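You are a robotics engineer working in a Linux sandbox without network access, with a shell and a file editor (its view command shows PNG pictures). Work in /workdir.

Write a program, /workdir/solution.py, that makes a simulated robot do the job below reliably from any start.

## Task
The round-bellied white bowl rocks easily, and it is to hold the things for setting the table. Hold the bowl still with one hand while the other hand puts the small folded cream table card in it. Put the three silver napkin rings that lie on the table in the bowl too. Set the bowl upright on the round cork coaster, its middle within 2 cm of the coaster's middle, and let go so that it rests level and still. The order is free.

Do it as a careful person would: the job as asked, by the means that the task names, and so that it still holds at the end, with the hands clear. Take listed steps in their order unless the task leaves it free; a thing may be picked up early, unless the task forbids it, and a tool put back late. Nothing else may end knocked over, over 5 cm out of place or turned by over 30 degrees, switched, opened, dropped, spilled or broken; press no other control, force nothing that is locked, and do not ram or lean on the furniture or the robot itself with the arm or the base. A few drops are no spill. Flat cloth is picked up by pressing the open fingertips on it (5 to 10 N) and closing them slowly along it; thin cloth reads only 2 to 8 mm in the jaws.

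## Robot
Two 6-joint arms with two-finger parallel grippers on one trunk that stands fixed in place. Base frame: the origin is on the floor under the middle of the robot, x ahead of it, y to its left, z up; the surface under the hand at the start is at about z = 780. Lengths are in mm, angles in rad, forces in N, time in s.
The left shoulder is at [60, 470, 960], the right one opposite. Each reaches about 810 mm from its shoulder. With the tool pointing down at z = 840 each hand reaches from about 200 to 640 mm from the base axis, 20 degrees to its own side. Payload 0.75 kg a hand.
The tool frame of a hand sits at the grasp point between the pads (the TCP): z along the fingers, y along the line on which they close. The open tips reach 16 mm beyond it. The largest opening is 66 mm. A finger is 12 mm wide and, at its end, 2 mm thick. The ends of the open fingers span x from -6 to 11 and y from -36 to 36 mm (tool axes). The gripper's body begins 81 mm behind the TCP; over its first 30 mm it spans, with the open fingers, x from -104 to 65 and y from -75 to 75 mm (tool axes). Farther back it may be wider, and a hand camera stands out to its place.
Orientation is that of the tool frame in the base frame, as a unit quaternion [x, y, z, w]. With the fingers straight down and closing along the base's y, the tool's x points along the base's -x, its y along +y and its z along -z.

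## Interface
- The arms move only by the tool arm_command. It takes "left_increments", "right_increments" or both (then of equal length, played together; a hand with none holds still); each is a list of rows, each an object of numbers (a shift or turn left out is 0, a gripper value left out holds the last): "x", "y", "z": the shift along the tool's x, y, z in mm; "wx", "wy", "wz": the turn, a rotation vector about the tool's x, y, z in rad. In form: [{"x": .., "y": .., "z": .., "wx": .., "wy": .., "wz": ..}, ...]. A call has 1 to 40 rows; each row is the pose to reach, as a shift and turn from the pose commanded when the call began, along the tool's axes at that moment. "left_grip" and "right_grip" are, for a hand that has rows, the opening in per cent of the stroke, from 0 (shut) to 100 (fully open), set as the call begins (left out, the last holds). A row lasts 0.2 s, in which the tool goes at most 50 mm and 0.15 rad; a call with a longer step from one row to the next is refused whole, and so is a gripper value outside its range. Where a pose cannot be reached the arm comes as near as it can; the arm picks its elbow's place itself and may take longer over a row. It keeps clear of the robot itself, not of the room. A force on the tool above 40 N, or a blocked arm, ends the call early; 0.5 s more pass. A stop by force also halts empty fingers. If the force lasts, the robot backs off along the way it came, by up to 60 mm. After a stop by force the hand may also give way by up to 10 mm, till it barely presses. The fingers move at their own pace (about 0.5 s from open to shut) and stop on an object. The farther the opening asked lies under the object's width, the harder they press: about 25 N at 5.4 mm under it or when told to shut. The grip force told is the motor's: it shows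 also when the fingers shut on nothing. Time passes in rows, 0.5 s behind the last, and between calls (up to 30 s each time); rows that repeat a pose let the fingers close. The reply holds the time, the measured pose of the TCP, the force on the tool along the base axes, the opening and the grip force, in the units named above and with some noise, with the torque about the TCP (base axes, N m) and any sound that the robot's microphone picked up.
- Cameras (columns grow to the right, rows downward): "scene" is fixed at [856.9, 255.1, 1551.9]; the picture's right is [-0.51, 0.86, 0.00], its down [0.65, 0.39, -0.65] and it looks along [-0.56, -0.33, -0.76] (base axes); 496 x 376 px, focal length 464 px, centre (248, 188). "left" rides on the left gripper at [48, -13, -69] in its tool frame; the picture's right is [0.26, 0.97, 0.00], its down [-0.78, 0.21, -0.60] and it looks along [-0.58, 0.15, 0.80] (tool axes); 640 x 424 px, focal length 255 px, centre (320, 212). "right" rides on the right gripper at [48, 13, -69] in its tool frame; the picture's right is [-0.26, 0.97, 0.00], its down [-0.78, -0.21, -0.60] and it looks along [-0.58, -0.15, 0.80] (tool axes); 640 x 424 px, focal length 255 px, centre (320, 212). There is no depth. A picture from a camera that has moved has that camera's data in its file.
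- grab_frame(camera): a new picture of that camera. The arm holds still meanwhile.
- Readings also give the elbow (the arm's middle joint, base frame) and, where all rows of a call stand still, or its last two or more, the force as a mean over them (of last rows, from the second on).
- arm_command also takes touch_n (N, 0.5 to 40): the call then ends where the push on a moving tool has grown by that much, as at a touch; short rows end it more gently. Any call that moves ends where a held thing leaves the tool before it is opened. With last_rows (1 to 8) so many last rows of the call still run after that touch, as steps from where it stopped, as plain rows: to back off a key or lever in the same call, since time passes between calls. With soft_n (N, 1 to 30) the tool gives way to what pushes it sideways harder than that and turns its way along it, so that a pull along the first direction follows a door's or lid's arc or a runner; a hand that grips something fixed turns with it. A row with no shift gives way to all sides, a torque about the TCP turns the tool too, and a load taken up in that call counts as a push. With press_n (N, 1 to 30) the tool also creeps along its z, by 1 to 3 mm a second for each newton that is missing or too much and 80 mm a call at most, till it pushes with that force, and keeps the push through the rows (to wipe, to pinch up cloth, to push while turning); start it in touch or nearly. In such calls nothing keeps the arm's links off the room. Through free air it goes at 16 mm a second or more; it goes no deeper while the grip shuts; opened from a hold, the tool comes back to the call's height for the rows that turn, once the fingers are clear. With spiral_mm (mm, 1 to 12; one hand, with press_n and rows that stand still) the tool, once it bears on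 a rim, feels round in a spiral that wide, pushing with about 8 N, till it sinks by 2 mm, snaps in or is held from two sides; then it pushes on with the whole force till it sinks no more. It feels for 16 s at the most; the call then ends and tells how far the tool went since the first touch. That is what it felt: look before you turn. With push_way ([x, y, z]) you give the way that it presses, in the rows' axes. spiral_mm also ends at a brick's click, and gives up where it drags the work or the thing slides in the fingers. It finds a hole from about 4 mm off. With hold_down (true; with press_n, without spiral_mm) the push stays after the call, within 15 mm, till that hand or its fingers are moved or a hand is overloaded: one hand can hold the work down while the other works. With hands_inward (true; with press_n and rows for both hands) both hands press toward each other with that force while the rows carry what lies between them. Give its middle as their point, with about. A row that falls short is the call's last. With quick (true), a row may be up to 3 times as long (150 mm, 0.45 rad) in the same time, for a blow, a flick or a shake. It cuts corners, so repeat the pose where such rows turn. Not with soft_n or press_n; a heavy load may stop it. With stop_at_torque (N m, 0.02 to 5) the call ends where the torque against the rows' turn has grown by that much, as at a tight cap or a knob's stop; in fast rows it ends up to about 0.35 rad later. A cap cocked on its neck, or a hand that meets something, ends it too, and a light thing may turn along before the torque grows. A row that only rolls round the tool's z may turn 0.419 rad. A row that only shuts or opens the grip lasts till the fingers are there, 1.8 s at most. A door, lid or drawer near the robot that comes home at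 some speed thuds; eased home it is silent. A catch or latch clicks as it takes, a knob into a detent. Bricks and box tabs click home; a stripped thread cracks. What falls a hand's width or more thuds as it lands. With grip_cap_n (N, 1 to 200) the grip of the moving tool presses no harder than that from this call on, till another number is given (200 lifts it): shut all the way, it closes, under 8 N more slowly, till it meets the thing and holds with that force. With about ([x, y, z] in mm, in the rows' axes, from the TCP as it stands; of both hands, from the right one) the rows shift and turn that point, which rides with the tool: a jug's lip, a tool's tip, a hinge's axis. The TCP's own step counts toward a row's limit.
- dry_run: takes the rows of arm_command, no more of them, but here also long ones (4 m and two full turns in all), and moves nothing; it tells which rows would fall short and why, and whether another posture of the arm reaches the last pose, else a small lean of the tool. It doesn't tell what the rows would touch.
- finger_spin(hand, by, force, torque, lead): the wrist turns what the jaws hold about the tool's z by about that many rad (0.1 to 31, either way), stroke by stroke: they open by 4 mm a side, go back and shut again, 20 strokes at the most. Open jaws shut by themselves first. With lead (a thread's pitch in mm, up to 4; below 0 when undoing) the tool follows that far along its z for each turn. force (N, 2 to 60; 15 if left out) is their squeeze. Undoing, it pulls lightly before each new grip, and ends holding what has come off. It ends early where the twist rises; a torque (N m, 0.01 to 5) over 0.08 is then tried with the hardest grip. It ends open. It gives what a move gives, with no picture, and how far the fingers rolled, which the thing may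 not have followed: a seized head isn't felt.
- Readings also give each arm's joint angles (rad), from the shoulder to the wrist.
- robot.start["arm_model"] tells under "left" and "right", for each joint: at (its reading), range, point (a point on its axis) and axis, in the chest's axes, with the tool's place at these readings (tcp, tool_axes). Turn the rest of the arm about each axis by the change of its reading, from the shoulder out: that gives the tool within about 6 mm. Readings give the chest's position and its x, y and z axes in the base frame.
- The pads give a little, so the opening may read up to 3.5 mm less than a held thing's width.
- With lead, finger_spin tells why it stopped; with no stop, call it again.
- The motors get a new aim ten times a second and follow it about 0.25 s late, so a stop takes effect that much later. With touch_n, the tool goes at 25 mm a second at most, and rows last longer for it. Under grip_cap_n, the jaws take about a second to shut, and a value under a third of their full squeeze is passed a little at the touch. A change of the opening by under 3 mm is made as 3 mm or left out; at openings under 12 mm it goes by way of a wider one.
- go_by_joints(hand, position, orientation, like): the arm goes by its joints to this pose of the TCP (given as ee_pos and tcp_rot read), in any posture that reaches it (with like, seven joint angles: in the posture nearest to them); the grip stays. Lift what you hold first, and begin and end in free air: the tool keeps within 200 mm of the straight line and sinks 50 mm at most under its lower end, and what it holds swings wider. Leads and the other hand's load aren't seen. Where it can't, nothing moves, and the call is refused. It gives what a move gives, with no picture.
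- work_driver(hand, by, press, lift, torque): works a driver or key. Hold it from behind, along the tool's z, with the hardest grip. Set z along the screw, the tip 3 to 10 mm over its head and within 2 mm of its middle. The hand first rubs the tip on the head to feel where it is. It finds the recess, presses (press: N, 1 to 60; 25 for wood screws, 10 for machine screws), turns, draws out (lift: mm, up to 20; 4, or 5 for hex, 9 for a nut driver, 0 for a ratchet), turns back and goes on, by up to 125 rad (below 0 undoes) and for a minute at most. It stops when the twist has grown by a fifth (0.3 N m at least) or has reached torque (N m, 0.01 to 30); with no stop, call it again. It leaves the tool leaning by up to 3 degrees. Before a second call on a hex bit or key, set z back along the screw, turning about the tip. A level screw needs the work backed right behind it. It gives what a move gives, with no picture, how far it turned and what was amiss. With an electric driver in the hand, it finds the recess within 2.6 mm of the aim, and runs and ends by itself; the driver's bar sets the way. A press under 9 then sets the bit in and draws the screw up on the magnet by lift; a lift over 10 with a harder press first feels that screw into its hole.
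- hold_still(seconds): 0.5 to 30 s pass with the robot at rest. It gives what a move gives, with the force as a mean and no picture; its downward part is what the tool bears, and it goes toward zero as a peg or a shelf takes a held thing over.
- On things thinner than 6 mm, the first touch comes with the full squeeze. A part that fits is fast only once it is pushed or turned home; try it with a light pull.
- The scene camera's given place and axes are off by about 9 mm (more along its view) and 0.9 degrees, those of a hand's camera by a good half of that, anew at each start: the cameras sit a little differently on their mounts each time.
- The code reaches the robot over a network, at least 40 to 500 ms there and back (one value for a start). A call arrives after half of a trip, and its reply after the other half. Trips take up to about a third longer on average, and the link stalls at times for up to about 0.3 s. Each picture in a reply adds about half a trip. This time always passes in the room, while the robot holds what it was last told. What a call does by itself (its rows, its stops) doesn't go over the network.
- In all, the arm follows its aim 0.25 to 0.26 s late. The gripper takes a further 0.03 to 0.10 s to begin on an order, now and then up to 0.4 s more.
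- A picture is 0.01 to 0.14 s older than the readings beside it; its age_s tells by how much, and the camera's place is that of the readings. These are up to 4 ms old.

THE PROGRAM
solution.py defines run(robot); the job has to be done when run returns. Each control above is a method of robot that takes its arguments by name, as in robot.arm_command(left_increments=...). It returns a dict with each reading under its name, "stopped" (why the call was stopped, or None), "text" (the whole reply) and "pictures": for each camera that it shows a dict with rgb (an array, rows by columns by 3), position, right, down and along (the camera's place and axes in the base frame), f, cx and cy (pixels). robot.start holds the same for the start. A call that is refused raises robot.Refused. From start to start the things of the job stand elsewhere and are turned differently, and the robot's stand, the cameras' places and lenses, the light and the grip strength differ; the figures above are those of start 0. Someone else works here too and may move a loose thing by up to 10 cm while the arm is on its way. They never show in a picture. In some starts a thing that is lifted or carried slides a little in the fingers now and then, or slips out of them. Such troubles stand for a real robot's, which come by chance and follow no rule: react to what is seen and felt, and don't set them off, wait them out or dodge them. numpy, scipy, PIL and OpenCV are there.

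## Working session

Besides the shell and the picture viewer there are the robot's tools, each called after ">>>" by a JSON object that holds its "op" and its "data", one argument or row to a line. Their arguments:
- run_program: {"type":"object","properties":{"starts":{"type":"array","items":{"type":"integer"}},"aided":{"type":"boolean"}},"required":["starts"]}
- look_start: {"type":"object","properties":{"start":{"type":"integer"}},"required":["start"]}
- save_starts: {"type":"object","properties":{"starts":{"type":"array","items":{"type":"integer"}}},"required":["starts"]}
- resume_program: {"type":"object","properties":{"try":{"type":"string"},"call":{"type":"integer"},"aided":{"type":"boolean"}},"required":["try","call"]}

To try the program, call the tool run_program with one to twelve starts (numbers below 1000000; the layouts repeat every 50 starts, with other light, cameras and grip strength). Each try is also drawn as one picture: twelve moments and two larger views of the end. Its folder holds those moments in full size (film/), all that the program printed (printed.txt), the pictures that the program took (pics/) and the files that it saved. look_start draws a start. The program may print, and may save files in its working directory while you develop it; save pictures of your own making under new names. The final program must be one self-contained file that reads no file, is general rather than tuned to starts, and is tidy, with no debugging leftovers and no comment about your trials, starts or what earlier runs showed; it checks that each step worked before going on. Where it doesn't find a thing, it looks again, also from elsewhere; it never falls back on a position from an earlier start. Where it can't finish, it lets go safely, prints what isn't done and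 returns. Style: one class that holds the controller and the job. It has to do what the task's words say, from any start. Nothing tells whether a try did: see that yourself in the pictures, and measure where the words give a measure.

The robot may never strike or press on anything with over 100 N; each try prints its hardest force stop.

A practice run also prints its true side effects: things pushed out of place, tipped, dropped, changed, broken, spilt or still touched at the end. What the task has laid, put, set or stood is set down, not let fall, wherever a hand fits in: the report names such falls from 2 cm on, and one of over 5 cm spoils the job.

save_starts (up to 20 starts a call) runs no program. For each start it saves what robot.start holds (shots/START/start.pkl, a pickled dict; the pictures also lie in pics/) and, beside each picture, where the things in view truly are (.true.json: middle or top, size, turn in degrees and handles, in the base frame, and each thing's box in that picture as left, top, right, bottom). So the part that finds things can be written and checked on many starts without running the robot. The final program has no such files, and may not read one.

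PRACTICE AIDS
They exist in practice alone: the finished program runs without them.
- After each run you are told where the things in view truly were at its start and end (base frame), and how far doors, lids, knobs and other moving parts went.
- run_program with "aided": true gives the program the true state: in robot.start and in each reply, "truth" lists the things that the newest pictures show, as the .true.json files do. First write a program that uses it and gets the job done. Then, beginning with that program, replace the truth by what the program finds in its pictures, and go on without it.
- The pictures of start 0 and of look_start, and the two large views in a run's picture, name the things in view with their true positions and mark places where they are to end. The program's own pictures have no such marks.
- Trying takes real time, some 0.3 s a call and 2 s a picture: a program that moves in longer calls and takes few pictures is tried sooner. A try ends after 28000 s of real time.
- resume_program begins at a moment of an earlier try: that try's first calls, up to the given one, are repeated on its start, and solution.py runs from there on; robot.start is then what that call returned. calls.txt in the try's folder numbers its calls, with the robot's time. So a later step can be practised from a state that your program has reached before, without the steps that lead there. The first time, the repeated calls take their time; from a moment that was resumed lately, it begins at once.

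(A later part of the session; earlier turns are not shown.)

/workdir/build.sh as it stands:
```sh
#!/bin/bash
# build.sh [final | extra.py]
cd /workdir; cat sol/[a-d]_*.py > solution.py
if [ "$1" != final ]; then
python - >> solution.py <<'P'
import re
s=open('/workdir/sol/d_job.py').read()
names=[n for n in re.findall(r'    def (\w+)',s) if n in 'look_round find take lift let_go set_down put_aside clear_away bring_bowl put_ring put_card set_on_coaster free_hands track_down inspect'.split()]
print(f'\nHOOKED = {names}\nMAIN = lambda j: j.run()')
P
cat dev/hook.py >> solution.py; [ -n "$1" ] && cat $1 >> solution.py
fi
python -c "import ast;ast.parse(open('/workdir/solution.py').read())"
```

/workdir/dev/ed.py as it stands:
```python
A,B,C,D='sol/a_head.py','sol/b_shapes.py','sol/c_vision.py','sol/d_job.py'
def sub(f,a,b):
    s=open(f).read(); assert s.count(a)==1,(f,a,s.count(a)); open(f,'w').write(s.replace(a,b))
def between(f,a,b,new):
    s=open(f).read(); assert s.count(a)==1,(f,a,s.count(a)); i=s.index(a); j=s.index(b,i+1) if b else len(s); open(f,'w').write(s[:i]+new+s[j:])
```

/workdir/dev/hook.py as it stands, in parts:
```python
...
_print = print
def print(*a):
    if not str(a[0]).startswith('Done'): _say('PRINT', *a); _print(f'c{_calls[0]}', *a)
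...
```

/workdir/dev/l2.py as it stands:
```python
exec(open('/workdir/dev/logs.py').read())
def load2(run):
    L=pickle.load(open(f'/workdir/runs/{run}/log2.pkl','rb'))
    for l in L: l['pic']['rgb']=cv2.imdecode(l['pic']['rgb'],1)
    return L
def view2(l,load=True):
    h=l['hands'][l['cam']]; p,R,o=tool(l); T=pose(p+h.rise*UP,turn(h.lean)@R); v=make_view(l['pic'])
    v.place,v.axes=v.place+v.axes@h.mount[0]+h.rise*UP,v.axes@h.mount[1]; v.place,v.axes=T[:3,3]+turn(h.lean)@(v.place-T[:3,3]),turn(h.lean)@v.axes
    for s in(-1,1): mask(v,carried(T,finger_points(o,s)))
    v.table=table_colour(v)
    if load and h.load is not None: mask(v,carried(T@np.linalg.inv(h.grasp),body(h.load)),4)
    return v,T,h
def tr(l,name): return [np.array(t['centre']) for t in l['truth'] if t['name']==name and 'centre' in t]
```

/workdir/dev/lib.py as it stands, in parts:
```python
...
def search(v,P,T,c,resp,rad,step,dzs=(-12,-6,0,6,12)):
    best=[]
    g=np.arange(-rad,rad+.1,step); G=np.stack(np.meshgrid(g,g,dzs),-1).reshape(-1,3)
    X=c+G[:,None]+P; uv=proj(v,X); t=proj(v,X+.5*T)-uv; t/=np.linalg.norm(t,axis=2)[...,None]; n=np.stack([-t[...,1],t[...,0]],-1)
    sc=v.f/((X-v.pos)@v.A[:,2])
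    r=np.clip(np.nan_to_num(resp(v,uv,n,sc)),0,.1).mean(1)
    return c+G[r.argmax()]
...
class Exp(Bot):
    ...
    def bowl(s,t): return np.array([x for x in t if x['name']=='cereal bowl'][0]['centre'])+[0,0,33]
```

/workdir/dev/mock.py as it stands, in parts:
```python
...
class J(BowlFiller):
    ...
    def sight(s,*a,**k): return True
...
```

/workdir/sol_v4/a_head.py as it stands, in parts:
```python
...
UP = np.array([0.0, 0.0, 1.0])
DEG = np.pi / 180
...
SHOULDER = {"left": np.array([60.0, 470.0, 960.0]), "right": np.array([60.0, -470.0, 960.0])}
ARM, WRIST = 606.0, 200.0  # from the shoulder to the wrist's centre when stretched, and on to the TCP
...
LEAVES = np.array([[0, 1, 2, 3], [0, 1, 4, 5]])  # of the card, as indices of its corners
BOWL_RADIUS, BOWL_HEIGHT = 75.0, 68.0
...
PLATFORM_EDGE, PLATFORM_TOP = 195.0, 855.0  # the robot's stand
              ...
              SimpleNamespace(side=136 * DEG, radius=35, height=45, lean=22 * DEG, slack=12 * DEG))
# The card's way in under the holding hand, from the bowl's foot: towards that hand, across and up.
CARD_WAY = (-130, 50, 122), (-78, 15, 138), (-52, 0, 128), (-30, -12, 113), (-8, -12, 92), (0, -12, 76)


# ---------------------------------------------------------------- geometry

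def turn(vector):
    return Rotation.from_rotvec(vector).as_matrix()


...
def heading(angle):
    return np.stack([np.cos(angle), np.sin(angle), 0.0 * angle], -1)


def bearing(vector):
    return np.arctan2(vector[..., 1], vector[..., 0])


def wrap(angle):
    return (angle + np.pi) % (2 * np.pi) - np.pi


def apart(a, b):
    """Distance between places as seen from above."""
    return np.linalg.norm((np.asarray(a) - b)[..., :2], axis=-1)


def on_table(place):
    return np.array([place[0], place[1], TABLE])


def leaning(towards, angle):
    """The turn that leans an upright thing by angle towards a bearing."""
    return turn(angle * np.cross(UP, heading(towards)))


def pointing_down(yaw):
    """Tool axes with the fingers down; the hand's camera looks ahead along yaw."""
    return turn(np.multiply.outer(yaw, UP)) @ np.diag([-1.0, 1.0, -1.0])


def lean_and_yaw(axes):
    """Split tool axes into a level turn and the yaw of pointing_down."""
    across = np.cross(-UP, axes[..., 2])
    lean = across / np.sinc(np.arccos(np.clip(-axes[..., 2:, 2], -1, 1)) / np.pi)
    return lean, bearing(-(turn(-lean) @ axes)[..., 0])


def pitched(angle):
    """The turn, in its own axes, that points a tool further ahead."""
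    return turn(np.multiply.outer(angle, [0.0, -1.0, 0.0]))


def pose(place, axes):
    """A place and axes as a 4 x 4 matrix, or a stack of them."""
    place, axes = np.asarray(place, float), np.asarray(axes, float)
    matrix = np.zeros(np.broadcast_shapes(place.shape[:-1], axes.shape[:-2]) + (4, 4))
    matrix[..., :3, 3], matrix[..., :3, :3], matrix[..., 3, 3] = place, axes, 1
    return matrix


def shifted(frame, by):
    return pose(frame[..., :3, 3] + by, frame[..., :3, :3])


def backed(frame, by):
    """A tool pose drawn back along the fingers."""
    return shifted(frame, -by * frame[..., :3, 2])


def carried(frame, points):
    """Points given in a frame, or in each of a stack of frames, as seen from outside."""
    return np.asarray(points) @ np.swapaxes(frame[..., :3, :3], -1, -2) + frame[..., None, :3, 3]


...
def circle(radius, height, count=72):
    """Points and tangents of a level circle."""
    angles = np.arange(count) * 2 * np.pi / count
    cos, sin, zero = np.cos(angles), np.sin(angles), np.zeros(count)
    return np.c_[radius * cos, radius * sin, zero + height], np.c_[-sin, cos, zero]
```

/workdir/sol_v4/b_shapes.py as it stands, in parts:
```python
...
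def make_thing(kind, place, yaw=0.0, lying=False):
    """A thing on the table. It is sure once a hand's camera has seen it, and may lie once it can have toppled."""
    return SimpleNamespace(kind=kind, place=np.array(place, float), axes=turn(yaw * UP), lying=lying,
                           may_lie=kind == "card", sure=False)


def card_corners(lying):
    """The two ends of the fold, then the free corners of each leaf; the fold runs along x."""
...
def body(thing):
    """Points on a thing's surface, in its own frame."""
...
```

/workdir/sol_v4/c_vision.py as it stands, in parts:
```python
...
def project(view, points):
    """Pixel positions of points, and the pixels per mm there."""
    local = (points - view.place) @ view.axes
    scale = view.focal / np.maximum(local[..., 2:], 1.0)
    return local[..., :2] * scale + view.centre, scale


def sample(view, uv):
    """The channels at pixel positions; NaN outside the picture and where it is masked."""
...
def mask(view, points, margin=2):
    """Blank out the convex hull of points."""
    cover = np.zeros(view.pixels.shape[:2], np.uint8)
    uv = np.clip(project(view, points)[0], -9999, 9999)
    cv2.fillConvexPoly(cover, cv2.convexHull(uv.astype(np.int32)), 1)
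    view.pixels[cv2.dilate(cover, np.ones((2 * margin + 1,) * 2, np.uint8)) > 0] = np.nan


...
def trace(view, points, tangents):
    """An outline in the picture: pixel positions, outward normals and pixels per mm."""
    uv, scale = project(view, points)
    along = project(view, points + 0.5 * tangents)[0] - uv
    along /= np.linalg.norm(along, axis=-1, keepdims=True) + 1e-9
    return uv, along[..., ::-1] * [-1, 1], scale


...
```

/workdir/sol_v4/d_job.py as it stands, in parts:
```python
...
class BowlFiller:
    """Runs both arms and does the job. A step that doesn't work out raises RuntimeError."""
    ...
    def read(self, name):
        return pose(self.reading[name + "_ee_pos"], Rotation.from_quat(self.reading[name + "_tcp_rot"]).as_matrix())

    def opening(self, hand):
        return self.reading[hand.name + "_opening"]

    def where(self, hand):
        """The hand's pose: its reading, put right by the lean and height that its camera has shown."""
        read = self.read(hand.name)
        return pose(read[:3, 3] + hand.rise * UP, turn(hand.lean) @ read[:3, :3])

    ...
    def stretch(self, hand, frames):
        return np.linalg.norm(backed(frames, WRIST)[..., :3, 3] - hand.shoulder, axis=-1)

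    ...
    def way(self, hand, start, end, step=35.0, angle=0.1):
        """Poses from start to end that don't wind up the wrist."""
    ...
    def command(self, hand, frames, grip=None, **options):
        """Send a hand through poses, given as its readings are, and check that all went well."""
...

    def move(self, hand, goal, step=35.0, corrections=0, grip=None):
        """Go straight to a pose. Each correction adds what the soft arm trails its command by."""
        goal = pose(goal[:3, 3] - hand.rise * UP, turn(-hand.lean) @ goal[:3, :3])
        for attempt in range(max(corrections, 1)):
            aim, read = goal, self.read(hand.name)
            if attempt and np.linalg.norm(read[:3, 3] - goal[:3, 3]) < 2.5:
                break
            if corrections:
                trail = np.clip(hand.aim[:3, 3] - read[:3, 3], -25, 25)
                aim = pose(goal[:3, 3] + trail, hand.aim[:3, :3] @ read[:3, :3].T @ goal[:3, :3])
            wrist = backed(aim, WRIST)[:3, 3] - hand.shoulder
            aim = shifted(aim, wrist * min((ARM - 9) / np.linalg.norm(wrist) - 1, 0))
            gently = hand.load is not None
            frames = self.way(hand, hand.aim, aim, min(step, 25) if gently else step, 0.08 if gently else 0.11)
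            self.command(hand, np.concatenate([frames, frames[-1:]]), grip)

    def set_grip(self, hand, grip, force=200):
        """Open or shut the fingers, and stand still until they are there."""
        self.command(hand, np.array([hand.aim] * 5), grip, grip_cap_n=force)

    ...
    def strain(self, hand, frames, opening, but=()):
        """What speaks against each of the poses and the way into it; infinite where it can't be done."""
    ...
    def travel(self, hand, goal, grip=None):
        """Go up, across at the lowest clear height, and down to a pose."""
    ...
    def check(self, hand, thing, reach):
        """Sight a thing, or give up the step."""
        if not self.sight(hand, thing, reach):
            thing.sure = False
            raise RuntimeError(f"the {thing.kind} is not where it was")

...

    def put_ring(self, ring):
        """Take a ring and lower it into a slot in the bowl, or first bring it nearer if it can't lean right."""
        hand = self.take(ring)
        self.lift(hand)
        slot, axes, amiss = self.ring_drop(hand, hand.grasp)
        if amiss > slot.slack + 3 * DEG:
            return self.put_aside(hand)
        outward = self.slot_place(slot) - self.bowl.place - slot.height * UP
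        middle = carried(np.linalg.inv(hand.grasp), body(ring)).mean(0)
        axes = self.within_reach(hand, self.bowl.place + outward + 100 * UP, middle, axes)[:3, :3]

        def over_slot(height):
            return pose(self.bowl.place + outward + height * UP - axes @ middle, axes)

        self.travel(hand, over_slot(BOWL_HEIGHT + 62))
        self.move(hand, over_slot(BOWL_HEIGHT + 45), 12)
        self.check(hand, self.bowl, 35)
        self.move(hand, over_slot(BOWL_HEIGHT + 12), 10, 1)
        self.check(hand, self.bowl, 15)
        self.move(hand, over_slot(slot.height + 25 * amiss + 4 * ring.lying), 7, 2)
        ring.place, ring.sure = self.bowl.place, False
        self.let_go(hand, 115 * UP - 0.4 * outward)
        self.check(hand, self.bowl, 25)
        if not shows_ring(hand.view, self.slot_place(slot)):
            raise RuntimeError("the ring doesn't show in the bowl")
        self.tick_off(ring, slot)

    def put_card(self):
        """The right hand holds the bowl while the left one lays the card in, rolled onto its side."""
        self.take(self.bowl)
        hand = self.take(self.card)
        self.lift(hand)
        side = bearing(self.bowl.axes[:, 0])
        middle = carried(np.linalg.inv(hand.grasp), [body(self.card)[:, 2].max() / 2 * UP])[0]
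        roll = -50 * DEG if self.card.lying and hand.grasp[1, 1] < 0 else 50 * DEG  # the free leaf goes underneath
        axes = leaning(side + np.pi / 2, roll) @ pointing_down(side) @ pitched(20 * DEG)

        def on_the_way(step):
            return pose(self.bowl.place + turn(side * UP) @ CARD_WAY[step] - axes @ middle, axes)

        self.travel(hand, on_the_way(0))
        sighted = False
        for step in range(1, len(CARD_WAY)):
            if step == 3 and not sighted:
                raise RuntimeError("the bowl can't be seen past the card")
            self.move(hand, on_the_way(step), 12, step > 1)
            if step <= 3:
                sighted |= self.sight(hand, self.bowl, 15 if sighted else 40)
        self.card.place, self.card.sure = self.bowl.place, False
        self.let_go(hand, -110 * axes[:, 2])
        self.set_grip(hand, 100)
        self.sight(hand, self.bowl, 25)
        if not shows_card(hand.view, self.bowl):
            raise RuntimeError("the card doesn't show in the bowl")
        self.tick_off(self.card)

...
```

>>> {"op": "run_program", "data": {
  "starts": [62,37,36,107,111],
  "aided": true
}}

```text
start 62: the program ran to its end; ended at 175 s after 102 calls; force stops 0; side effects: none; picture: runs/038_start62/film.png
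truly, at the start (base frame, mm): cereal bowl middle [458.0, -205.0, 814.0], turned 89.0 degrees; table card middle [307.0, 48.0, 808.0], turned 8.0 degrees; bowl top [458.0, -205.0, 788.0], turned 89.0 degrees; napkin ring middle [515.0, -63.0, 794.0], turned 158.0 degrees; napkin ring middle [362.0, 212.0, 794.0], turned -178.0 degrees; napkin ring middle [412.0, 134.0, 794.0], turned -98.0 degrees; coaster top [459.0, -363.0, 786.0], turned 95.0 degrees; coaster middle [459.0, -363.0, 783.0], turned 95.0 degrees; medium white pumpkin middle [645.0, 365.0, 833.0], turned -172.0 degrees
truly, at the end (base frame, mm): cereal bowl middle [458.0, -205.0, 814.0], turned 89.0 degrees; table card middle [294.0, 46.0, 791.0], turned 151.0 degrees; bowl top [458.0, -205.0, 788.0], turned 89.0 degrees; napkin ring middle [515.0, -63.0, 794.0], turned 158.0 degrees; napkin ring middle [362.0, 212.0, 794.0], turned -178.0 degrees; napkin ring middle [412.0, 134.0, 794.0], turned -98.0 degrees; coaster top [459.0, -363.0, 786.0], turned 95.0 degrees; coaster middle [459.0, -363.0, 783.0], turned 95.0 degrees
w Lok L[card slipped out o] Lok L[card slipped out o] L[and can get at the] L[and can get at the] L[and can get at the] L[and can get at the]

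start 37: the program ran to its end; ended at 128 s after 81 calls; force stops 0; side effects: none; picture: runs/038_start37/film.png
truly, at the start (base frame, mm): cereal bowl middle [465.0, -95.0, 814.0], turned 132.0 degrees; table card middle [256.0, 14.0, 808.0], turned -95.0 degrees; bowl top [465.0, -95.0, 788.0], turned 132.0 degrees; napkin ring middle [550.0, 133.0, 794.0], turned 177.0 degrees; napkin ring middle [364.0, 54.0, 794.0], turned 30.0 degrees; napkin ring middle [452.0, 168.0, 794.0], turned -69.0 degrees; coaster top [524.0, -342.0, 786.0], turned -25.0 degrees; coaster middle [524.0, -342.0, 783.0], turned -25.0 degrees; thin coverless book middle [743.0, -139.0, 865.0], turned 0.0 degrees; glue-stained coverless book middle [741.0, -110.0, 860.0], turned 0.0 degrees
truly, at the end (base frame, mm): cereal bowl middle [465.0, -95.0, 814.0], turned 132.0 degrees; table card middle [296.0, 29.0, 791.0], turned -33.0 degrees; bowl top [465.0, -95.0, 788.0], turned 132.0 degrees; napkin ring middle [550.0, 133.0, 794.0], turned 177.0 degrees; napkin ring middle [364.0, 54.0, 794.0], turned 30.0 degrees; napkin ring middle [452.0, 168.0, 794.0], turned -69.0 degrees; coaster top [524.0, -342.0, 786.0], turned -25.0 degrees; coaster middle [524.0, -342.0, 783.0], turned -25.0 degrees
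truly, parts that move: lighter gas slider slides from 0 (shut) to 12 (open) mm: 0 at the start, 0 to 0 on the way, 0 at the end; lighter trigger slides from 0 (shut) to 9 (open) mm: -0 at the start, -0 to -0 on the way, -0 at the end
w w[card is not where ] L[and can get at the] Lok L[and can get at the] L[and can get at the] L[and can get at the] L[and can get at the] L[and can get at the]

start 36: the program ran to its end; ended at 377 s after 239 calls; force stops 0; side effects: table card was let fall 3 cm into its place; picture: runs/038_start36/film.png
truly, at the start (base frame, mm): cereal bowl middle [443.0, -244.0, 814.0], turned 28.0 degrees; table card middle [286.0, 5.0, 808.0], turned -37.0 degrees; bowl top [443.0, -244.0, 788.0], turned 28.0 degrees; napkin ring middle [446.0, 115.0, 794.0], turned 42.0 degrees; napkin ring middle [383.0, 209.0, 794.0], turned -107.0 degrees; napkin ring middle [519.0, 90.0, 794.0], turned 81.0 degrees; coaster top [456.0, -482.0, 786.0], turned -87.0 degrees; dark carved bookend middle [739.0, 74.0, 878.0], turned -180.0 degrees
truly, at the end (base frame, mm): cereal bowl middle [443.0, -244.0, 814.0], turned 28.0 degrees; table card middle [376.0, 50.0, 825.0], turned -1.0 degrees; bowl top [443.0, -244.0, 788.0], turned 28.0 degrees; napkin ring middle [446.0, 115.0, 794.0], turned 42.0 degrees; napkin ring middle [383.0, 209.0, 794.0], turned -107.0 degrees; napkin ring middle [519.0, 90.0, 794.0], turned 81.0 degrees; coaster top [456.0, -482.0, 786.0], turned -87.0 degrees; coaster middle [456.0, -482.0, 783.0], turned -87.0 degrees; dark carved bookend middle [739.0, 74.0, 878.0], turned -180.0 degrees; short tan coverless book middle [742.0, -66.0, 853.0], turned 0.0 degrees; short pale coverless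 book middle [743.0, -99.0, 854.0], turned 0.0 degrees; tall coverless book middle [743.0, -128.0, 864.0], turned 0.0 degrees; glue-stained coverless book middle [741.0, -160.0, 860.0], turned 0.0 degrees
truly, parts that move: lighter gas slider slides from 0 (shut) to 12 (open) mm: 0 at the start, 0 to 0 on the way, 0 at the end
w[card is not where ] w[card slipped out o] w[card slipped out o] w L[card is not where ] L[card is not where ] L[card is not where ] w[card is not where ] w[card is not where ]

start 107: the program ran to its end; ended at 248 s after 153 calls; force stops 0; side effects: none; picture: runs/038_start107/film.png
truly, at the start (base frame, mm): cereal bowl middle [453.0, -124.0, 814.0], turned 13.0 degrees; table card middle [288.0, 31.0, 808.0], turned -172.0 degrees; bowl top [453.0, -124.0, 788.0], turned 13.0 degrees; napkin ring middle [583.0, 8.0, 794.0], turned -84.0 degrees; napkin ring middle [289.0, 127.0, 794.0], turned -97.0 degrees; napkin ring middle [403.0, 233.0, 794.0], turned -138.0 degrees; coaster top [456.0, -326.0, 786.0], turned -64.0 degrees; coaster middle [456.0, -326.0, 783.0], turned -64.0 degrees; dark carved bookend middle [739.0, 74.0, 878.0], turned -180.0 degrees
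truly, at the end (base frame, mm): cereal bowl middle [453.0, -124.0, 814.0], turned 13.0 degrees; table card middle [320.0, 61.0, 806.0], turned -29.0 degrees; bowl top [453.0, -124.0, 788.0], turned 13.0 degrees; napkin ring middle [583.0, 8.0, 794.0], turned -84.0 degrees; napkin ring middle [289.0, 127.0, 794.0], turned -97.0 degrees; napkin ring middle [403.0, 233.0, 794.0], turned -138.0 degrees; coaster top [456.0, -326.0, 786.0], turned -64.0 degrees; coaster middle [456.0, -326.0, 783.0], turned -64.0 degrees; medium white pumpkin middle [645.0, 365.0, 833.0], turned -172.0 degrees; dark carved bookend middle [739.0, 74.0, 878.0], turned -180.0 degrees
w[card slipped out o] w L[card is not where ] L[card is not where ] L[card is not where ] L[card is not where ] Lok Lok Lok

start 111: the program ran to its end; ended at 278 s after 162 calls; force stops 0; side effects: none; picture: runs/038_start111/film.png
truly, at the start (base frame, mm): cereal bowl middle [412.0, -107.0, 814.0], turned -13.0 degrees; table card middle [300.0, 64.0, 808.0], turned -144.0 degrees; bowl top [412.0, -107.0, 788.0], turned -13.0 degrees; napkin ring middle [563.0, 4.0, 794.0], turned -35.0 degrees; napkin ring middle [291.0, 236.0, 794.0], turned 160.0 degrees; napkin ring middle [458.0, 212.0, 794.0], turned 45.0 degrees; coaster top [503.0, -388.0, 786.0], turned -97.0 degrees
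truly, at the end (base frame, mm): cereal bowl middle [412.0, -107.0, 814.0], turned -13.0 degrees; table card middle [305.0, 44.0, 791.0], turned -40.0 degrees; bowl top [412.0, -107.0, 788.0], turned -13.0 degrees; napkin ring middle [563.0, 4.0, 794.0], turned -35.0 degrees; napkin ring middle [291.0, 236.0, 794.0], turned 160.0 degrees; napkin ring middle [458.0, 212.0, 794.0], turned 45.0 degrees; coaster top [503.0, -388.0, 786.0], turned -97.0 degrees; coaster middle [503.0, -388.0, 783.0], turned -97.0 degrees
truly, parts that move: lighter gas slider slides from 0 (shut) to 12 (open) mm: 0 at the start, 0 to 0 on the way, 0 at the end; lighter trigger slides from 0 (shut) to 9 (open) mm: -0 at the start, -0 to -0 on the way, -0 at the end
w Lok Lok Lok L[card slipped out o] Lok Lok Lok L[and can get at the]
```

```bash
cd /workdir
cat > dev/t20.py <<'P'
exec(open('/workdir/dev/l2.py').read())
np.set_printoptions(precision=0,suppress=True,linewidth=200)
L=load2('028_start31'); l=L[38]; v,T,h=view2(l,False)
for part in card_corners(False)[LEAVES]: mask(v,carried(T@np.linalg.inv(h.grasp),part),4)
side=bearing(np.array([372,-17,0.])-SHOULDER['left'])-12*DEG
middle=carried(np.linalg.inv(h.grasp),[27.5*UP])[0]
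axes=leaning(side+np.pi/2,50*DEG)@pointing_down(side)@pitched(20*DEG)
rim=circle(74.5,67)[0]; near=abs(wrap(bearing(rim)-side))>50*DEG   # the far part is behind the right hand
def seen(w):
    F=pose(turn(side*UP)@w-axes@middle,axes); P=carried(T@np.linalg.inv(F),rim)
    ok=np.isfinite(sample(v,project(v,P)[0]).bright); return round(100*(ok&near).mean())
print('side',side/DEG,'now',[seen(np.array(w)) for w in CARD_WAY])
for z in (108,122,138):
  for r in (120,140):
    print(z,r,[(a,seen(r*heading(a*DEG)+z*UP)) for a in range(120,241,15)])
P
python dev/t20.py
```

```text
side -69.35405650340239 now [10, 25, 31, 35, 33, 47]
108 120 [(120, 49), (135, 33), (150, 38), (165, 7), (180, 0), (195, 0), (210, 6), (225, 12), (240, 0)]
108 140 [(120, 40), (135, 36), (150, 38), (165, 17), (180, 4), (195, 1), (210, 21), (225, 11), (240, 0)]
122 120 [(120, 57), (135, 46), (150, 28), (165, 3), (180, 0), (195, 0), (210, 8), (225, 0), (240, 0)]
122 140 [(120, 50), (135, 31), (150, 35), (165, 7), (180, 0), (195, 1), (210, 18), (225, 0), (240, 0)]
138 120 [(120, 56), (135, 38), (150, 14), (165, 6), (180, 0), (195, 0), (210, 11), (225, 0), (240, 18)]
138 140 [(120, 58), (135, 42), (150, 11), (165, 1), (180, 0), (195, 0), (210, 11), (225, 0), (240, 0)]
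```

```bash
cd /workdir && cat > dev/t21.py <<'P'
exec(open('/workdir/dev/l2.py').read())
L=load2('028_start31'); l=L[15]; v,T,h=view2(l)
middle=carried(np.linalg.inv(h.grasp),body(h.load)).mean(0); rim=circle(74.5,67)[0]
for p in (0,22,35):
  for r in (110,125):
    axes=pointing_down(0.)@pitched(p*DEG); o=[]
    for a in range(-105,106,15):
        F=pose(-r*heading(a*DEG)+108*UP-axes@middle,axes); P=carried(T@np.linalg.inv(F),rim)
        o.append(f'{a}:{100*np.isfinite(sample(v,project(v,P)[0]).bright).mean():.0f}')
    print(p,r,*o)
P
python dev/t21.py; grep -h -A1 -E 'seek #[0-9]+ bowl 35' runs/028_start3*/trace.txt | grep -o ' s0\.[0-9]*' | sort | awk '{a[NR]=$1}END{print a[1],a[int(NR*.1)],a[int(NR/2)]}'
```

```text
0 110 -105:29 -90:21 -75:18 -60:43 -45:50 -30:44 -15:39 0:36 15:38 30:39 45:54 60:56 75:57 90:47 105:36
0 125 -105:38 -90:18 -75:18 -60:26 -45:47 -30:36 -15:40 0:50 15:46 30:42 45:49 60:56 75:51 90:46 105:40
22 110 -105:39 -90:36 -75:31 -60:35 -45:47 -30:40 -15:33 0:33 15:35 30:38 45:43 60:49 75:49 90:44 105:53
22 125 -105:35 -90:43 -75:29 -60:39 -45:47 -30:39 -15:29 0:36 15:35 30:40 45:44 60:50 75:47 90:46 105:50
35 110 -105:38 -90:46 -75:44 -60:38 -45:51 -30:39 -15:28 0:14 15:17 30:29 45:43 60:54 75:49 90:65 105:49
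35 125 -105:33 -90:42 -75:53 -60:43 -45:53 -30:39 -15:25 0:7 15:11 30:28 45:42 60:56 75:50 90:62 105:47
s0.31 s0.33 s0.47
```

```bash
cd /workdir && sed -i 's/range(-105,106,15)/(-135,-120,-110,-50,50,110,120,135)/; s/for r in (110,125)/for r in (120,)/' dev/t21.py && python dev/t21.py && python - <<'P'
exec(open('dev/ed.py').read())
between(D,"    def move(self","    def set_grip",'''    def move(self, hand, goal, step=35.0, corrections=0, grip=None):
        """Go straight to a pose, or through a stack of them. Each correction adds what the soft arm trails by."""
        goals = pose(goal[..., :3, 3] - hand.rise * UP, turn(-hand.lean) @ goal[..., :3, :3]).reshape(-1, 4, 4)
        pace = (min(step, 25), 0.08) if hand.load is not None else (step, 0.11)
        for attempt in range(max(corrections, 1)):
            aims, read = goals[-1:] if attempt else goals, self.read(hand.name)
            if attempt and np.linalg.norm(read[:3, 3] - goals[-1, :3, 3]) < 2.5:
                break
            if corrections:
                trail = np.clip(hand.aim[:3, 3] - read[:3, 3], -25, 25)
                aims = pose(aims[:, :3, 3] + trail, hand.aim[:3, :3] @ read[:3, :3].T @ aims[:, :3, :3])
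            wrists = backed(aims, WRIST)[:, :3, 3] - hand.shoulder
            aims = shifted(aims, wrists * np.minimum((ARM - 9) / self.stretch(hand, aims) - 1, 0)[:, None])
            legs = [self.way(hand, start, end, *pace) for start, end in zip([hand.aim, *aims], aims)]
            self.command(hand, np.concatenate([*legs, aims[-1:]]), grip)

''')
between(A,"# The card's way in","\n\n# ------",'''# The card's way in under the holding hand, from the bowl's foot: towards that hand, across and up.
CARD_LOOKS = (-108, 102, 120), (-88, 80, 123)
CARD_ENTRY = (-52, 8, 123), (-30, -12, 113), (-10, -12, 101)
CARD_REST = (0, -12, 76)
''')
between(D,"        def on_the_way(step):","        self.card.place, self.card.sure = self.bowl.place",'''        def at(points):
            return pose(self.bowl.place + np.array(points) @ turn(side * UP).T - axes @ middle, axes)

        self.travel(hand, at(CARD_LOOKS[0]))
        sighted = self.sight(hand, self.bowl, 40)
        self.move(hand, at(CARD_LOOKS[1]), 12, 1)
        self.check(hand, self.bowl, 15 if sighted else 40)
        self.move(hand, at(CARD_ENTRY), 16, 1)
        self.move(hand, at(CARD_REST), 10, 2)
''')
between(D,"        def over_slot(height):","        self.move(hand, over_slot(slot.height + 25 * amiss",'''        def over_slot(heights):
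            return pose(self.bowl.place + outward + np.multiply.outer(heights, UP) - axes @ middle, axes)

        self.travel(hand, self.beside_bowl(hand, over_slot(BOWL_HEIGHT + 40), middle))
        self.check(hand, self.bowl, 40)
        self.move(hand, over_slot([BOWL_HEIGHT + 40, slot.height + 35]), 18, 1)
        self.check(hand, self.bowl, 20)
''')
sub(D,'''    def put_ring(self, ring):''','''    def beside_bowl(self, hand, frame, middle):
        """A pose shifted to where the load's middle is over the open table and the bowl shows past it."""
        here, load = self.where(hand)[:3, 3], carried(frame, [middle])[0]
        sides = lean_and_yaw(frame[:3, :3])[1] + np.array([-115, -48, 48, 115]) * DEG
        places = self.bowl.place - 120 * heading(sides)
        frames = shifted(frame, (places - load) * [1, 1, 0])
        costs = (self.strain(hand, frames, 46) + 0.2 * apart(places, here)
                 + np.maximum(PLATFORM_EDGE + 115 - places[:, 0], 0))
        return frames[costs.argmin()]

    def put_ring(self, ring):''')
P
./build.sh; python dev/mock.py "range(40)" | awk '{print}' | cut -d'|' -f2 | sort -k2 -n | head -8; python dev/mock.py "range(40)" | grep -c Mishap
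```

```text
0 120 -135:29 -120:33 -110:38 -50:51 50:54 110:44 120:47 135:38
22 120 -135:21 -120:29 -110:33 -50:50 50:46 110:47 120:40 135:31
35 120 -135:15 -120:26 -110:32 -50:57 50:46 110:43 120:36 135:28
 91 4 clear_aw 585 0.4 put_asid
 90 6 clear_aw 585 0.48 put_asid
 101 9 put_asid 585 0.24 put_asid
 77 13 put_ring 584 0.63 put_ring
 77 14 put_ring 574 0.41 put_ring
 90 14 clear_aw 585 0.39 put_asid
 101 15 clear_aw 586 0.33 put_asid
 78 16 set_on_c 571 0.38 put_ring
0
```

```bash
cd /workdir; cat dev/falls.sh
```

```text
#!/bin/bash
# falls.sh RUNGLOB : per release, the things that moved
python - "$1" <<'P'
import glob,re,sys,numpy as np
for d in sorted(glob.glob('/workdir/runs/'+sys.argv[1]),key=lambda d:int(d.split('start')[-1])):
    L=[l for l in open(d+'/trace.txt') if 'TRUE' in l]; out=[]; L=[l for i,l in enumerate(L) if 'after' in l or i+1<len(L) and 'after' in L[i+1]]
    P=lambda l:[(k,np.array([float(x) for x in v.split()]),t) for k,v,t in re.findall(r'(ring|card)\[([^\]]*)\]t(\d+)',l)]
    for a,b in zip(L[::2],L[1::2]):
        kind=a.split('before ')[1][:4]
        if kind=='bowl': continue
        A=[x for x in P(a) if x[0]==kind]; B=[x for x in P(b) if x[0]==kind]
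        if not A or not B: out.append(kind[0]+'?'); continue
        n=max(A,key=lambda x:x[1][2]); m=min(B,key=lambda x:np.linalg.norm(x[1][:2]-n[1][:2]))
        out.append(f"{kind[0]}({n[1][0]:.0f},{n[1][1]:.0f},{n[1][2]-780:.0f})t{n[2]}>{m[1][2]-780:.0f}t{m[2]}"+''.join(f' B{t}' for t in re.findall(r'tilt (\d+)',a+b) if int(t)>1))
    print(d.split('start')[-1],*out)
P
```

>>> {"op": "run_program", "data": {
  "starts": [107,113,114,115,116,117,118,119],
  "aided": true
}}

```text
start 107: the program ran to its end; ended at 285 s after 187 calls; force stops 0; side effects: none; picture: runs/039_start107/film.png
truly, at the start (base frame, mm): cereal bowl middle [453.0, -124.0, 814.0], turned 13.0 degrees; table card middle [288.0, 31.0, 808.0], turned -172.0 degrees; bowl top [453.0, -124.0, 788.0], turned 13.0 degrees; napkin ring middle [583.0, 8.0, 794.0], turned -84.0 degrees; napkin ring middle [289.0, 127.0, 794.0], turned -97.0 degrees; napkin ring middle [403.0, 233.0, 794.0], turned -138.0 degrees; coaster top [456.0, -326.0, 786.0], turned -64.0 degrees; coaster middle [456.0, -326.0, 783.0], turned -64.0 degrees; dark carved bookend middle [739.0, 74.0, 878.0], turned -180.0 degrees
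truly, at the end (base frame, mm): cereal bowl middle [456.0, -329.0, 820.0], turned -3.0 degrees; table card middle [444.0, -333.0, 845.0], turned 114.0 degrees; bowl top [456.0, -329.0, 794.0], turned -3.0 degrees; napkin ring middle [462.0, -301.0, 822.0], turned -152.0 degrees; napkin ring middle [488.0, -342.0, 825.0], turned -67.0 degrees; napkin ring middle [444.0, -327.0, 808.0], turned -91.0 degrees; coaster top [456.0, -326.0, 786.0], turned -64.0 degrees; coaster middle [456.0, -326.0, 783.0], turned -64.0 degrees; medium white pumpkin middle [645.0, 365.0, 833.0], turned -172.0 degrees
c17 Mishap: the card is not where it was.
c158 Mishap: the bowl slid in the right hand.

start 113: the program ran to its end; ended at 342 s after 207 calls; force stops 0; side effects: tent card was dropped, not set down; table card was let fall 6 cm into its place; picture: runs/039_start113/film.png
truly, at the start (base frame, mm): cereal bowl middle [460.0, -106.0, 814.0], turned 32.0 degrees; table card middle [259.0, 84.0, 808.0], turned 79.0 degrees; bowl top [460.0, -106.0, 788.0], turned 32.0 degrees; napkin ring middle [340.0, 47.0, 794.0], turned 112.0 degrees; napkin ring middle [387.0, 157.0, 794.0], turned -59.0 degrees; napkin ring middle [486.0, 156.0, 794.0], turned -101.0 degrees; coaster top [440.0, -339.0, 786.0], turned 51.0 degrees; coaster middle [440.0, -339.0, 783.0], turned 51.0 degrees
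truly, at the end (base frame, mm): cereal bowl middle [441.0, -337.0, 820.0], turned 25.0 degrees; table card middle [409.0, -356.0, 856.0], turned 160.0 degrees; bowl top [441.0, -337.0, 794.0], turned 25.0 degrees; napkin ring middle [456.0, -305.0, 828.0], turned 32.0 degrees; napkin ring middle [430.0, -340.0, 808.0], turned 3.0 degrees; napkin ring middle [474.0, -351.0, 826.0], turned -96.0 degrees; coaster top [440.0, -339.0, 786.0], turned 51.0 degrees; coaster middle [440.0, -339.0, 783.0], turned 51.0 degrees; medium white pumpkin middle [645.0, 415.0, 833.0], turned -172.0 degrees; shed antler middle [591.0, 712.0, 861.0], turned 84.0 degrees; lighter gas slider middle [589.0, -671.0, 802.0], slid to 0.0 (shut 0.0, open 12.0)
truly, parts that move: lighter gas slider slides from 0 (shut) to 12 (open) mm: 0 at the start, 0 to 0 on the way, 0 at the end
c125 Mishap: the card slipped out of the left hand.
c139 Mishap: no hand can get at the card.
c207 Not done: a card was lost from sight.

start 114: the program ran to its end; ended at 206 s after 147 calls; force stops 0; side effects: none; picture: runs/039_start114/film.png
truly, at the start (base frame, mm): cereal bowl middle [309.0, -100.0, 814.0], turned -104.0 degrees; table card middle [288.0, 71.0, 808.0], turned 119.0 degrees; bowl top [309.0, -100.0, 788.0], turned -104.0 degrees; napkin ring middle [477.0, 167.0, 794.0], turned 165.0 degrees; napkin ring middle [268.0, 268.0, 794.0], turned -165.0 degrees; napkin ring middle [490.0, 298.0, 794.0], turned -160.0 degrees; coaster top [444.0, -341.0, 786.0], turned 108.0 degrees; coaster middle [444.0, -341.0, 783.0], turned 108.0 degrees; thin coverless book middle [743.0, -139.0, 865.0], turned 0.0 degrees; glue-stained coverless book middle [741.0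, -110.0, 860.0], turned 0.0 degrees; tall coverless book middle [743.0, -78.0, 864.0], turned 0.0 degrees
truly, at the end (base frame, mm): cereal bowl middle [440.0, -342.0, 820.0], turned -138.0 degrees; table card middle [427.0, -347.0, 847.0], turned 109.0 degrees; bowl top [440.0, -342.0, 794.0], turned -138.0 degrees; napkin ring middle [470.0, -361.0, 828.0], turned 176.0 degrees; napkin ring middle [456.0, -311.0, 829.0], turned -142.0 degrees; napkin ring middle [428.0, -344.0, 808.0], turned -112.0 degrees; coaster top [444.0, -341.0, 786.0], turned 108.0 degrees; coaster middle [444.0, -341.0, 783.0], turned 108.0 degrees; medium white pumpkin middle [645.0, 415.0, 833.0], turned -172.0 degrees; lighter gas slider middle [589.0, -671.0, 802.0], slid to 0.0 (shut 0.0, open 12.0)
truly, parts that move: lighter gas slider slides from 0 (shut) to 12 (open) mm: 0 at the start, 0 to 0 on the way, 0 at the end

start 115: the program ran to its end; ended at 261 s after 161 calls; force stops 0; side effects: none; picture: runs/039_start115/film.png
truly, at the start (base frame, mm): cereal bowl middle [460.0, -270.0, 814.0], turned -98.0 degrees; table card middle [286.0, 40.0, 808.0], turned -158.0 degrees; bowl top [460.0, -270.0, 788.0], turned -98.0 degrees; napkin ring middle [514.0, -113.0, 794.0], turned 106.0 degrees; napkin ring middle [271.0, 195.0, 794.0], turned 81.0 degrees; napkin ring middle [455.0, 131.0, 794.0], turned -42.0 degrees; coaster top [367.0, -443.0, 786.0], turned 68.0 degrees; coaster middle [367.0, -443.0, 783.0], turned 68.0 degrees
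truly, at the end (base frame, mm): cereal bowl middle [372.0, -443.0, 820.0], turned -118.0 degrees; table card middle [360.0, -443.0, 845.0], turned -85.0 degrees; bowl top [372.0, -443.0, 794.0], turned -118.0 degrees; napkin ring middle [397.0, -467.0, 826.0], turned 168.0 degrees; napkin ring middle [388.0, -420.0, 821.0], turned 30.0 degrees; napkin ring middle [361.0, -439.0, 808.0], turned -15.0 degrees; coaster middle [367.0, -443.0, 783.0], turned 67.0 degrees
c19 Mishap: the card is not where it was.

start 116: the program ran to its end; ended at 279 s after 181 calls; force stops 0; side effects: none; picture: runs/039_start116/film.png
truly, at the start (base frame, mm): cereal bowl middle [389.0, -67.0, 814.0], turned 73.0 degrees; table card middle [462.0, 94.0, 808.0], turned 92.0 degrees; bowl top [389.0, -67.0, 788.0], turned 73.0 degrees; napkin ring middle [588.0, 137.0, 794.0], turned -14.0 degrees; napkin ring middle [375.0, 312.0, 794.0], turned 157.0 degrees; napkin ring middle [387.0, 161.0, 794.0], turned -77.0 degrees; coaster top [456.0, -401.0, 786.0], turned 66.0 degrees; medium white pumpkin middle [695.0, 415.0, 833.0], turned -172.0 degrees
truly, at the end (base frame, mm): cereal bowl middle [455.0, -397.0, 820.0], turned 53.0 degrees; table card middle [443.0, -401.0, 845.0], turned 105.0 degrees; bowl top [455.0, -397.0, 794.0], turned 53.0 degrees; napkin ring middle [467.0, -372.0, 822.0], turned -91.0 degrees; napkin ring middle [481.0, -419.0, 825.0], turned 165.0 degrees; napkin ring middle [444.0, -393.0, 808.0], turned -15.0 degrees; coaster top [456.0, -401.0, 786.0], turned 66.0 degrees; coaster middle [456.0, -401.0, 783.0], turned 66.0 degrees; medium white pumpkin middle [695.0, 415.0, 833.0], turned -172.0 degrees
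truly, parts that move: lighter gas slider slides from 0 (shut) to 12 (open) mm: 0 at the start, 0 to 0 on the way, 0 at the end; lighter trigger slides from 0 (shut) to 9 (open) mm: -0 at the start, -0 to -0 on the way, -0 at the end
c18 Mishap: the bowl is not where it was.
c127 Mishap: the card slipped out of the left hand.

start 117: the program ran to its end; ended at 234 s after 151 calls; force stops 0; side effects: none; picture: runs/039_start117/film.png
truly, at the start (base frame, mm): cereal bowl middle [431.0, -93.0, 814.0], turned -146.0 degrees; table card middle [324.0, 93.0, 808.0], turned 155.0 degrees; bowl top [431.0, -93.0, 788.0], turned -146.0 degrees; napkin ring middle [491.0, 100.0, 794.0], turned 55.0 degrees; napkin ring middle [300.0, 205.0, 794.0], turned 5.0 degrees; napkin ring middle [483.0, 207.0, 794.0], turned 69.0 degrees; coaster top [405.0, -415.0, 786.0], turned -105.0 degrees; coaster middle [405.0, -415.0, 783.0], turned -105.0 degrees
truly, at the end (base frame, mm): cereal bowl middle [405.0, -411.0, 820.0], turned -168.0 degrees; table card middle [398.0, -406.0, 848.0], turned 114.0 degrees; bowl top [405.0, -411.0, 794.0], turned -168.0 degrees; napkin ring middle [413.0, -386.0, 821.0], turned -25.0 degrees; napkin ring middle [436.0, -427.0, 826.0], turned 33.0 degrees; napkin ring middle [394.0, -413.0, 808.0], turned 121.0 degrees; coaster top [405.0, -415.0, 786.0], turned -105.0 degrees; coaster middle [405.0, -415.0, 783.0], turned -105.0 degrees; medium white pumpkin middle [645.0, 415.0, 833.0], turned -172.0 degrees; shed antler middle [591.0, 712.0, 861.0], turned 84.0 degrees

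start 118: the program ran to its end; ended at 316 s after 174 calls; force stops 0; side effects: none; picture: runs/039_start118/film.png
truly, at the start (base frame, mm): cereal bowl middle [380.0, -118.0, 814.0], turned -65.0 degrees; table card middle [395.0, 88.0, 808.0], turned -153.0 degrees; bowl top [380.0, -118.0, 788.0], turned -65.0 degrees; napkin ring middle [547.0, 33.0, 794.0], turned 22.0 degrees; napkin ring middle [403.0, 263.0, 794.0], turned 110.0 degrees; napkin ring middle [486.0, 286.0, 794.0], turned -28.0 degrees; coaster top [376.0, -364.0, 786.0], turned -13.0 degrees; coaster middle [376.0, -364.0, 783.0], turned -13.0 degrees; glue-stained coverless book middle [741.0, -110.0, 860.0], turned 0.0 degrees; thin coverless book middle [743.0, -139.0, 865.0], turned 0.0 degrees; tall coverless book middle [743.0, -78.0, 864.0], turned 0.0 degrees; short pale coverless book middle [743.0, -49.0, 854.0], turned 0.0 degrees
truly, at the end (base frame, mm): cereal bowl middle [371.0, -366.0, 820.0], turned -98.0 degrees; table card middle [358.0, -368.0, 845.0], turned 100.0 degrees; bowl top [371.0, -366.0, 794.0], turned -98.0 degrees; napkin ring middle [395.0, -339.0, 831.0], turned -55.0 degrees; napkin ring middle [359.0, -363.0, 808.0], turned 134.0 degrees; napkin ring middle [398.0, -388.0, 826.0], turned -49.0 degrees; coaster top [375.0, -363.0, 786.0], turned -13.0 degrees; coaster middle [375.0, -363.0, 783.0], turned -13.0 degrees; medium white pumpkin middle [645.0, 415.0, 833.0], turned -172.0 degrees; shed antler middle [591.0, 712.0, 861.0], turned 84.0 degrees; lighter gas slider middle [589.0, -671.0, 802.0], slid to 0.0 (shut 0.0, open 12.0)
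truly, parts that move: lighter gas slider slides from 0 (shut) to 12 (open) mm: 0 at the start, 0 to 0 on the way, 0 at the end; lighter trigger slides from 0 (shut) to 9 (open) mm: -0 at the start, -0 to -0 on the way, -0 at the end
c50 Mishap: the ring is not where it was.
c142 Mishap: the bowl slid in the right hand.

start 119: the program ran to its end; ended at 243 s after 159 calls; force stops 0; side effects: none; picture: runs/039_start119/film.png
truly, at the start (base frame, mm): cereal bowl middle [440.0, -88.0, 814.0], turned -87.0 degrees; table card middle [270.0, 224.0, 808.0], turned 19.0 degrees; bowl top [440.0, -88.0, 788.0], turned -87.0 degrees; napkin ring middle [565.0, 68.0, 794.0], turned 150.0 degrees; napkin ring middle [304.0, 307.0, 794.0], turned 20.0 degrees; napkin ring middle [439.0, 202.0, 794.0], turned -52.0 degrees; coaster top [438.0, -301.0, 786.0], turned 91.0 degrees; coaster middle [438.0, -301.0, 783.0], turned 91.0 degrees; thin coverless book middle [743.0, -89.0, 865.0], turned 0.0 degrees; glue-stained coverless book middle [741.0, -60.0, 860.0], turned 0.0 degrees; tall coverless book middle [743.0, -28.0, 864.0], turned 0.0 degrees; short pale coverless book middle [743.0, 1.0, 854.0], turned 0.0 degrees
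truly, at the end (base frame, mm): cereal bowl middle [435.0, -302.0, 820.0], turned -96.0 degrees; table card middle [424.0, -305.0, 844.0], turned 111.0 degrees; bowl top [435.0, -302.0, 794.0], turned -96.0 degrees; napkin ring middle [445.0, -268.0, 829.0], turned 101.0 degrees; napkin ring middle [469.0, -310.0, 827.0], turned 93.0 degrees; napkin ring middle [424.0, -307.0, 808.0], turned 12.0 degrees; coaster top [438.0, -301.0, 786.0], turned 91.0 degrees; coaster middle [438.0, -301.0, 783.0], turned 91.0 degrees; green candle lighter middle [675.0, -627.0, 790.0], turned 0.0 degrees
truly, parts that move: lighter gas slider slides from 0 (shut) to 12 (open) mm: 0 at the start, 0 to 0 on the way, 0 at the end; lighter trigger slides from 0 (shut) to 9 (open) mm: -0 at the start, -0 to -0 on the way, -0 at the end
c110 Mishap: the card slipped out of the left hand.
c129 Mishap: the bowl slid in the right hand.
```

```bash
cd /workdir; awk '/put_card/{f=1} f' runs/039_start113/trace.txt | awk '/lift/{g=1} g' | head -16 | cut -c1-210; dev/falls.sh '039_*'; for s in 116 119; do grep -B3 'card slipped' runs/039_start$s/trace.txt | cut -c1-200; done; grep -h -E 'seek #[0-9]+ bowl (40|20)' runs/039_*/trace.txt | awk '{for(i=1;i<=NF;i++) if($i=="bowl"){k=$(i+1); print k, $(i+2), $(i+3)}}' | sort | awk '{n[$1]++; if(n[$1]<4) print}'
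```

```text
 173.4 c117 lift left
 173.4 c118       cmd l 5 [256. 110. 844.] o 20.8 F [ 0. -1. -9.]
 175.0 c119       cmd l 4 [255. 112. 908.] o 20.8 F [-0. -0. -9.]
 176.4 c120       cmd l 14 [439. 133. 922.] o 20.8 F [-20.   9.  -2.]
 179.8 c121       cmd l 2 [442. 133. 912.] o 20.8 F [-1.  1.  6.]
 180.8 c122     seek #38 bowl 40 q0.83 s0.42 [365. -13. 774.] d [-15.  13.  -6.] tilt [-2. -1.] 0.1s
 180.8 c123       cmd l 4 [414. 118. 888.] o 20.8 F [ 20. -10.  -5.]
 182.5 c124     seek #39 bowl 15 q0.80 s0.36 [366. -16. 780.] d [-1.  1. -0.] tilt [0. 0.] 0.0s
 182.5 c125       cmd l 11 [355.  12. 900.] o 5.9 F [ 1. -1. -1.] stopped in row 11 (left hand): the held thing left the tool; the commanded pose is now the measured one
 186.0 c125 PRINT Mishap: the card slipped out of the left hand.
 186.0 c125 free_hands
 186.0 c126       cmd l 5 [355.  13. 899.] o 36.0 F [ 9. -9.  0.]
 187.8 c127       cmd l 8 [404.  68. 944.] o 36.0 F [-0.  0. -8.]
 190.0 c128   TRUE before bowl bowl [377. -23. 814.] tilt 0 card[  5. -36. 850.]t66 ring[-25.  25. 822.]t26 ring[ -1. -12. 802.]t0 ring[ 24.  25. 820.]t34
 190.0 c128 let_go right
 190.0 c129       cmd r 5 [407. -89. 841.] o 27.9 F [-1. -1.  0.]
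107 r(-1,-14,26)t11>22t0 r(27,21,48)t24>40t34 r(-25,27,50)t0>36t54 c(-0,-16,77)t52>62t73
113 r(2,-11,26)t11>22t0 r(22,24,48)t25>40t26 r(-25,23,48)t20>44t20
114 r(-1,-11,26)t10>22t0 r(29,20,43)t23>39t30 r(-26,25,49)t23>46t34 c(3,-3,74)t52>63t81
115 r(1,-11,26)t10>22t0 r(26,22,43)t20>41t33 r(-24,26,51)t6>36t53 c(3,-15,79)t51>59t86
116 r(-1,-12,26)t11>22t0 r(28,18,40)t12>40t17 B3 r(-24,27,49)t6>37t56 c(4,-13,77)t51>62t72
117 r(-0,-11,26)t12>22t0 r(26,26,46)t24>40t30 r(-26,25,47)t16>42t26 c(-2,-14,83)t50>63t82
118 r(2,-10,25)t9>22t0 r(28,22,44)t22>39t27 r(-24,28,47)t21>47t22 c(2,-11,76)t51>62t85
119 r(0,-12,26)t8>22t0 r(28,22,43)t22>43t22 r(-24,26,44)t18>44t17
 191.6 c125 lift left
 191.6 c126       cmd l 5 [437. 142. 841.] o 21.8 F [ 1. -1. -8.]
 194.0 c127       cmd l 15 [435. 136. 876.] o 0.0 F [0. 0. 0.] stopped in row 5 (left hand): the held thing left the tool; the commanded pose is now the measured one
 195.9 c127 PRINT Mishap: the card slipped out of the left hand.
 167.0 c108       cmd l 4 [410. 111. 912.] o 22.9 F [-17.   9.   1.]
 168.8 c109     seek #36 bowl 15 q1.03 s0.40 [360. -21. 781.] d [-1. -0.  1.] tilt [-0. -0.] 0.0s
 168.8 c110       cmd l 11 [349.   3. 891.] o 0.0 F [ 8. -6.  1.] stopped in row 11 (left hand): the held thing left the tool; the commanded pose is now the measured one
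 173.0 c110 PRINT Mishap: the card slipped out of the left hand.
20 q0.80 s0.51
20 q0.80 s0.61
20 q0.85 s0.71
40 q0.83 s0.42
40 q0.87 s0.76
40 q0.89 s0.22
```

```bash
cd /workdir
cat > dev/mk_res.py <<'P'
# mk_res.py RUN IDX body.py : solution that restores the left/right hand state of picture IDX and runs body
import sys,pickle,subprocess,base64,re,numpy as np
run,idx,body=sys.argv[1:4]
L=pickle.load(open(f'/workdir/runs/{run}/log2.pkl','rb')); l=L[int(idx)]
line=[x for x in open(f'/workdir/runs/{run}/trace.txt') if f'#{idx} bowl' in x][0]; print(line.strip(),'call',l['call'])
blob=base64.b64encode(pickle.dumps((l['hands'],l['r']))).decode()
P=[float(x) for x in re.search(r'\[(.*?)\]',line).group(1).split()]
open('/tmp/extra.py','w').write(f'''
import base64
def restore(j):
    H,r=pickle.loads(base64.b64decode("{blob}")); j.reading=r
    for h in j.hands: vars(h).update(vars(H[h.name]))
    j.card,j.bowl=j.left.load,j.right.load; j.loose=[j.card]; j.slots=[]; j.coaster=make_thing('coaster',[450,-340,780])
    j.bowl.place=on_table({P})
BowlFiller.read0=BowlFiller.read
BowlFiller.read=lambda s,n: s.read0(n) if n+'_ee_pos' in s.reading else np.eye(4)
'''+open(body).read())
subprocess.run(['/workdir/build.sh','/tmp/extra.py'])
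P
cat > dev/x_res.py <<'P'
def MAIN(s):
    restore(s); hand=s.left; side=bearing(s.bowl.axes[:,0])
    middle=carried(np.linalg.inv(hand.grasp),[27.5*UP])[0]
    axes=leaning(side+np.pi/2,50*DEG)@pointing_down(side)@pitched(20*DEG)
    at=lambda p: pose(s.bowl.place+np.array(p)@turn(side*UP).T-axes@middle,axes)
    s.move(hand,at(np.array(CARD_ENTRY)+[[-20,0,0],[-45,0,0],[-65,0,10]]),16,1); _print('held',s.opening(hand))
    s.move(hand,at((-90,80,125)),10,1); _print('held',s.opening(hand))
    s.move(hand,at(np.array(CARD_ENTRY)+[[-20,0,0],[-45,0,0],[-65,0,10]]),16,1); _print('held',s.opening(hand))
P
python dev/mk_res.py 039_start113 39 dev/x_res.py; sed -n '123,126p' runs/039_start113/calls.txt
```

```text
182.5 c124     seek #39 bowl 15 q0.80 s0.36 [366. -16. 780.] d [-1.  1. -0.] tilt [0. 0.] 0.0s call 124
123 182.5 s arm_command
124 182.6 s grab_frame
125 186.0 s arm_command
126 187.8 s arm_command
```

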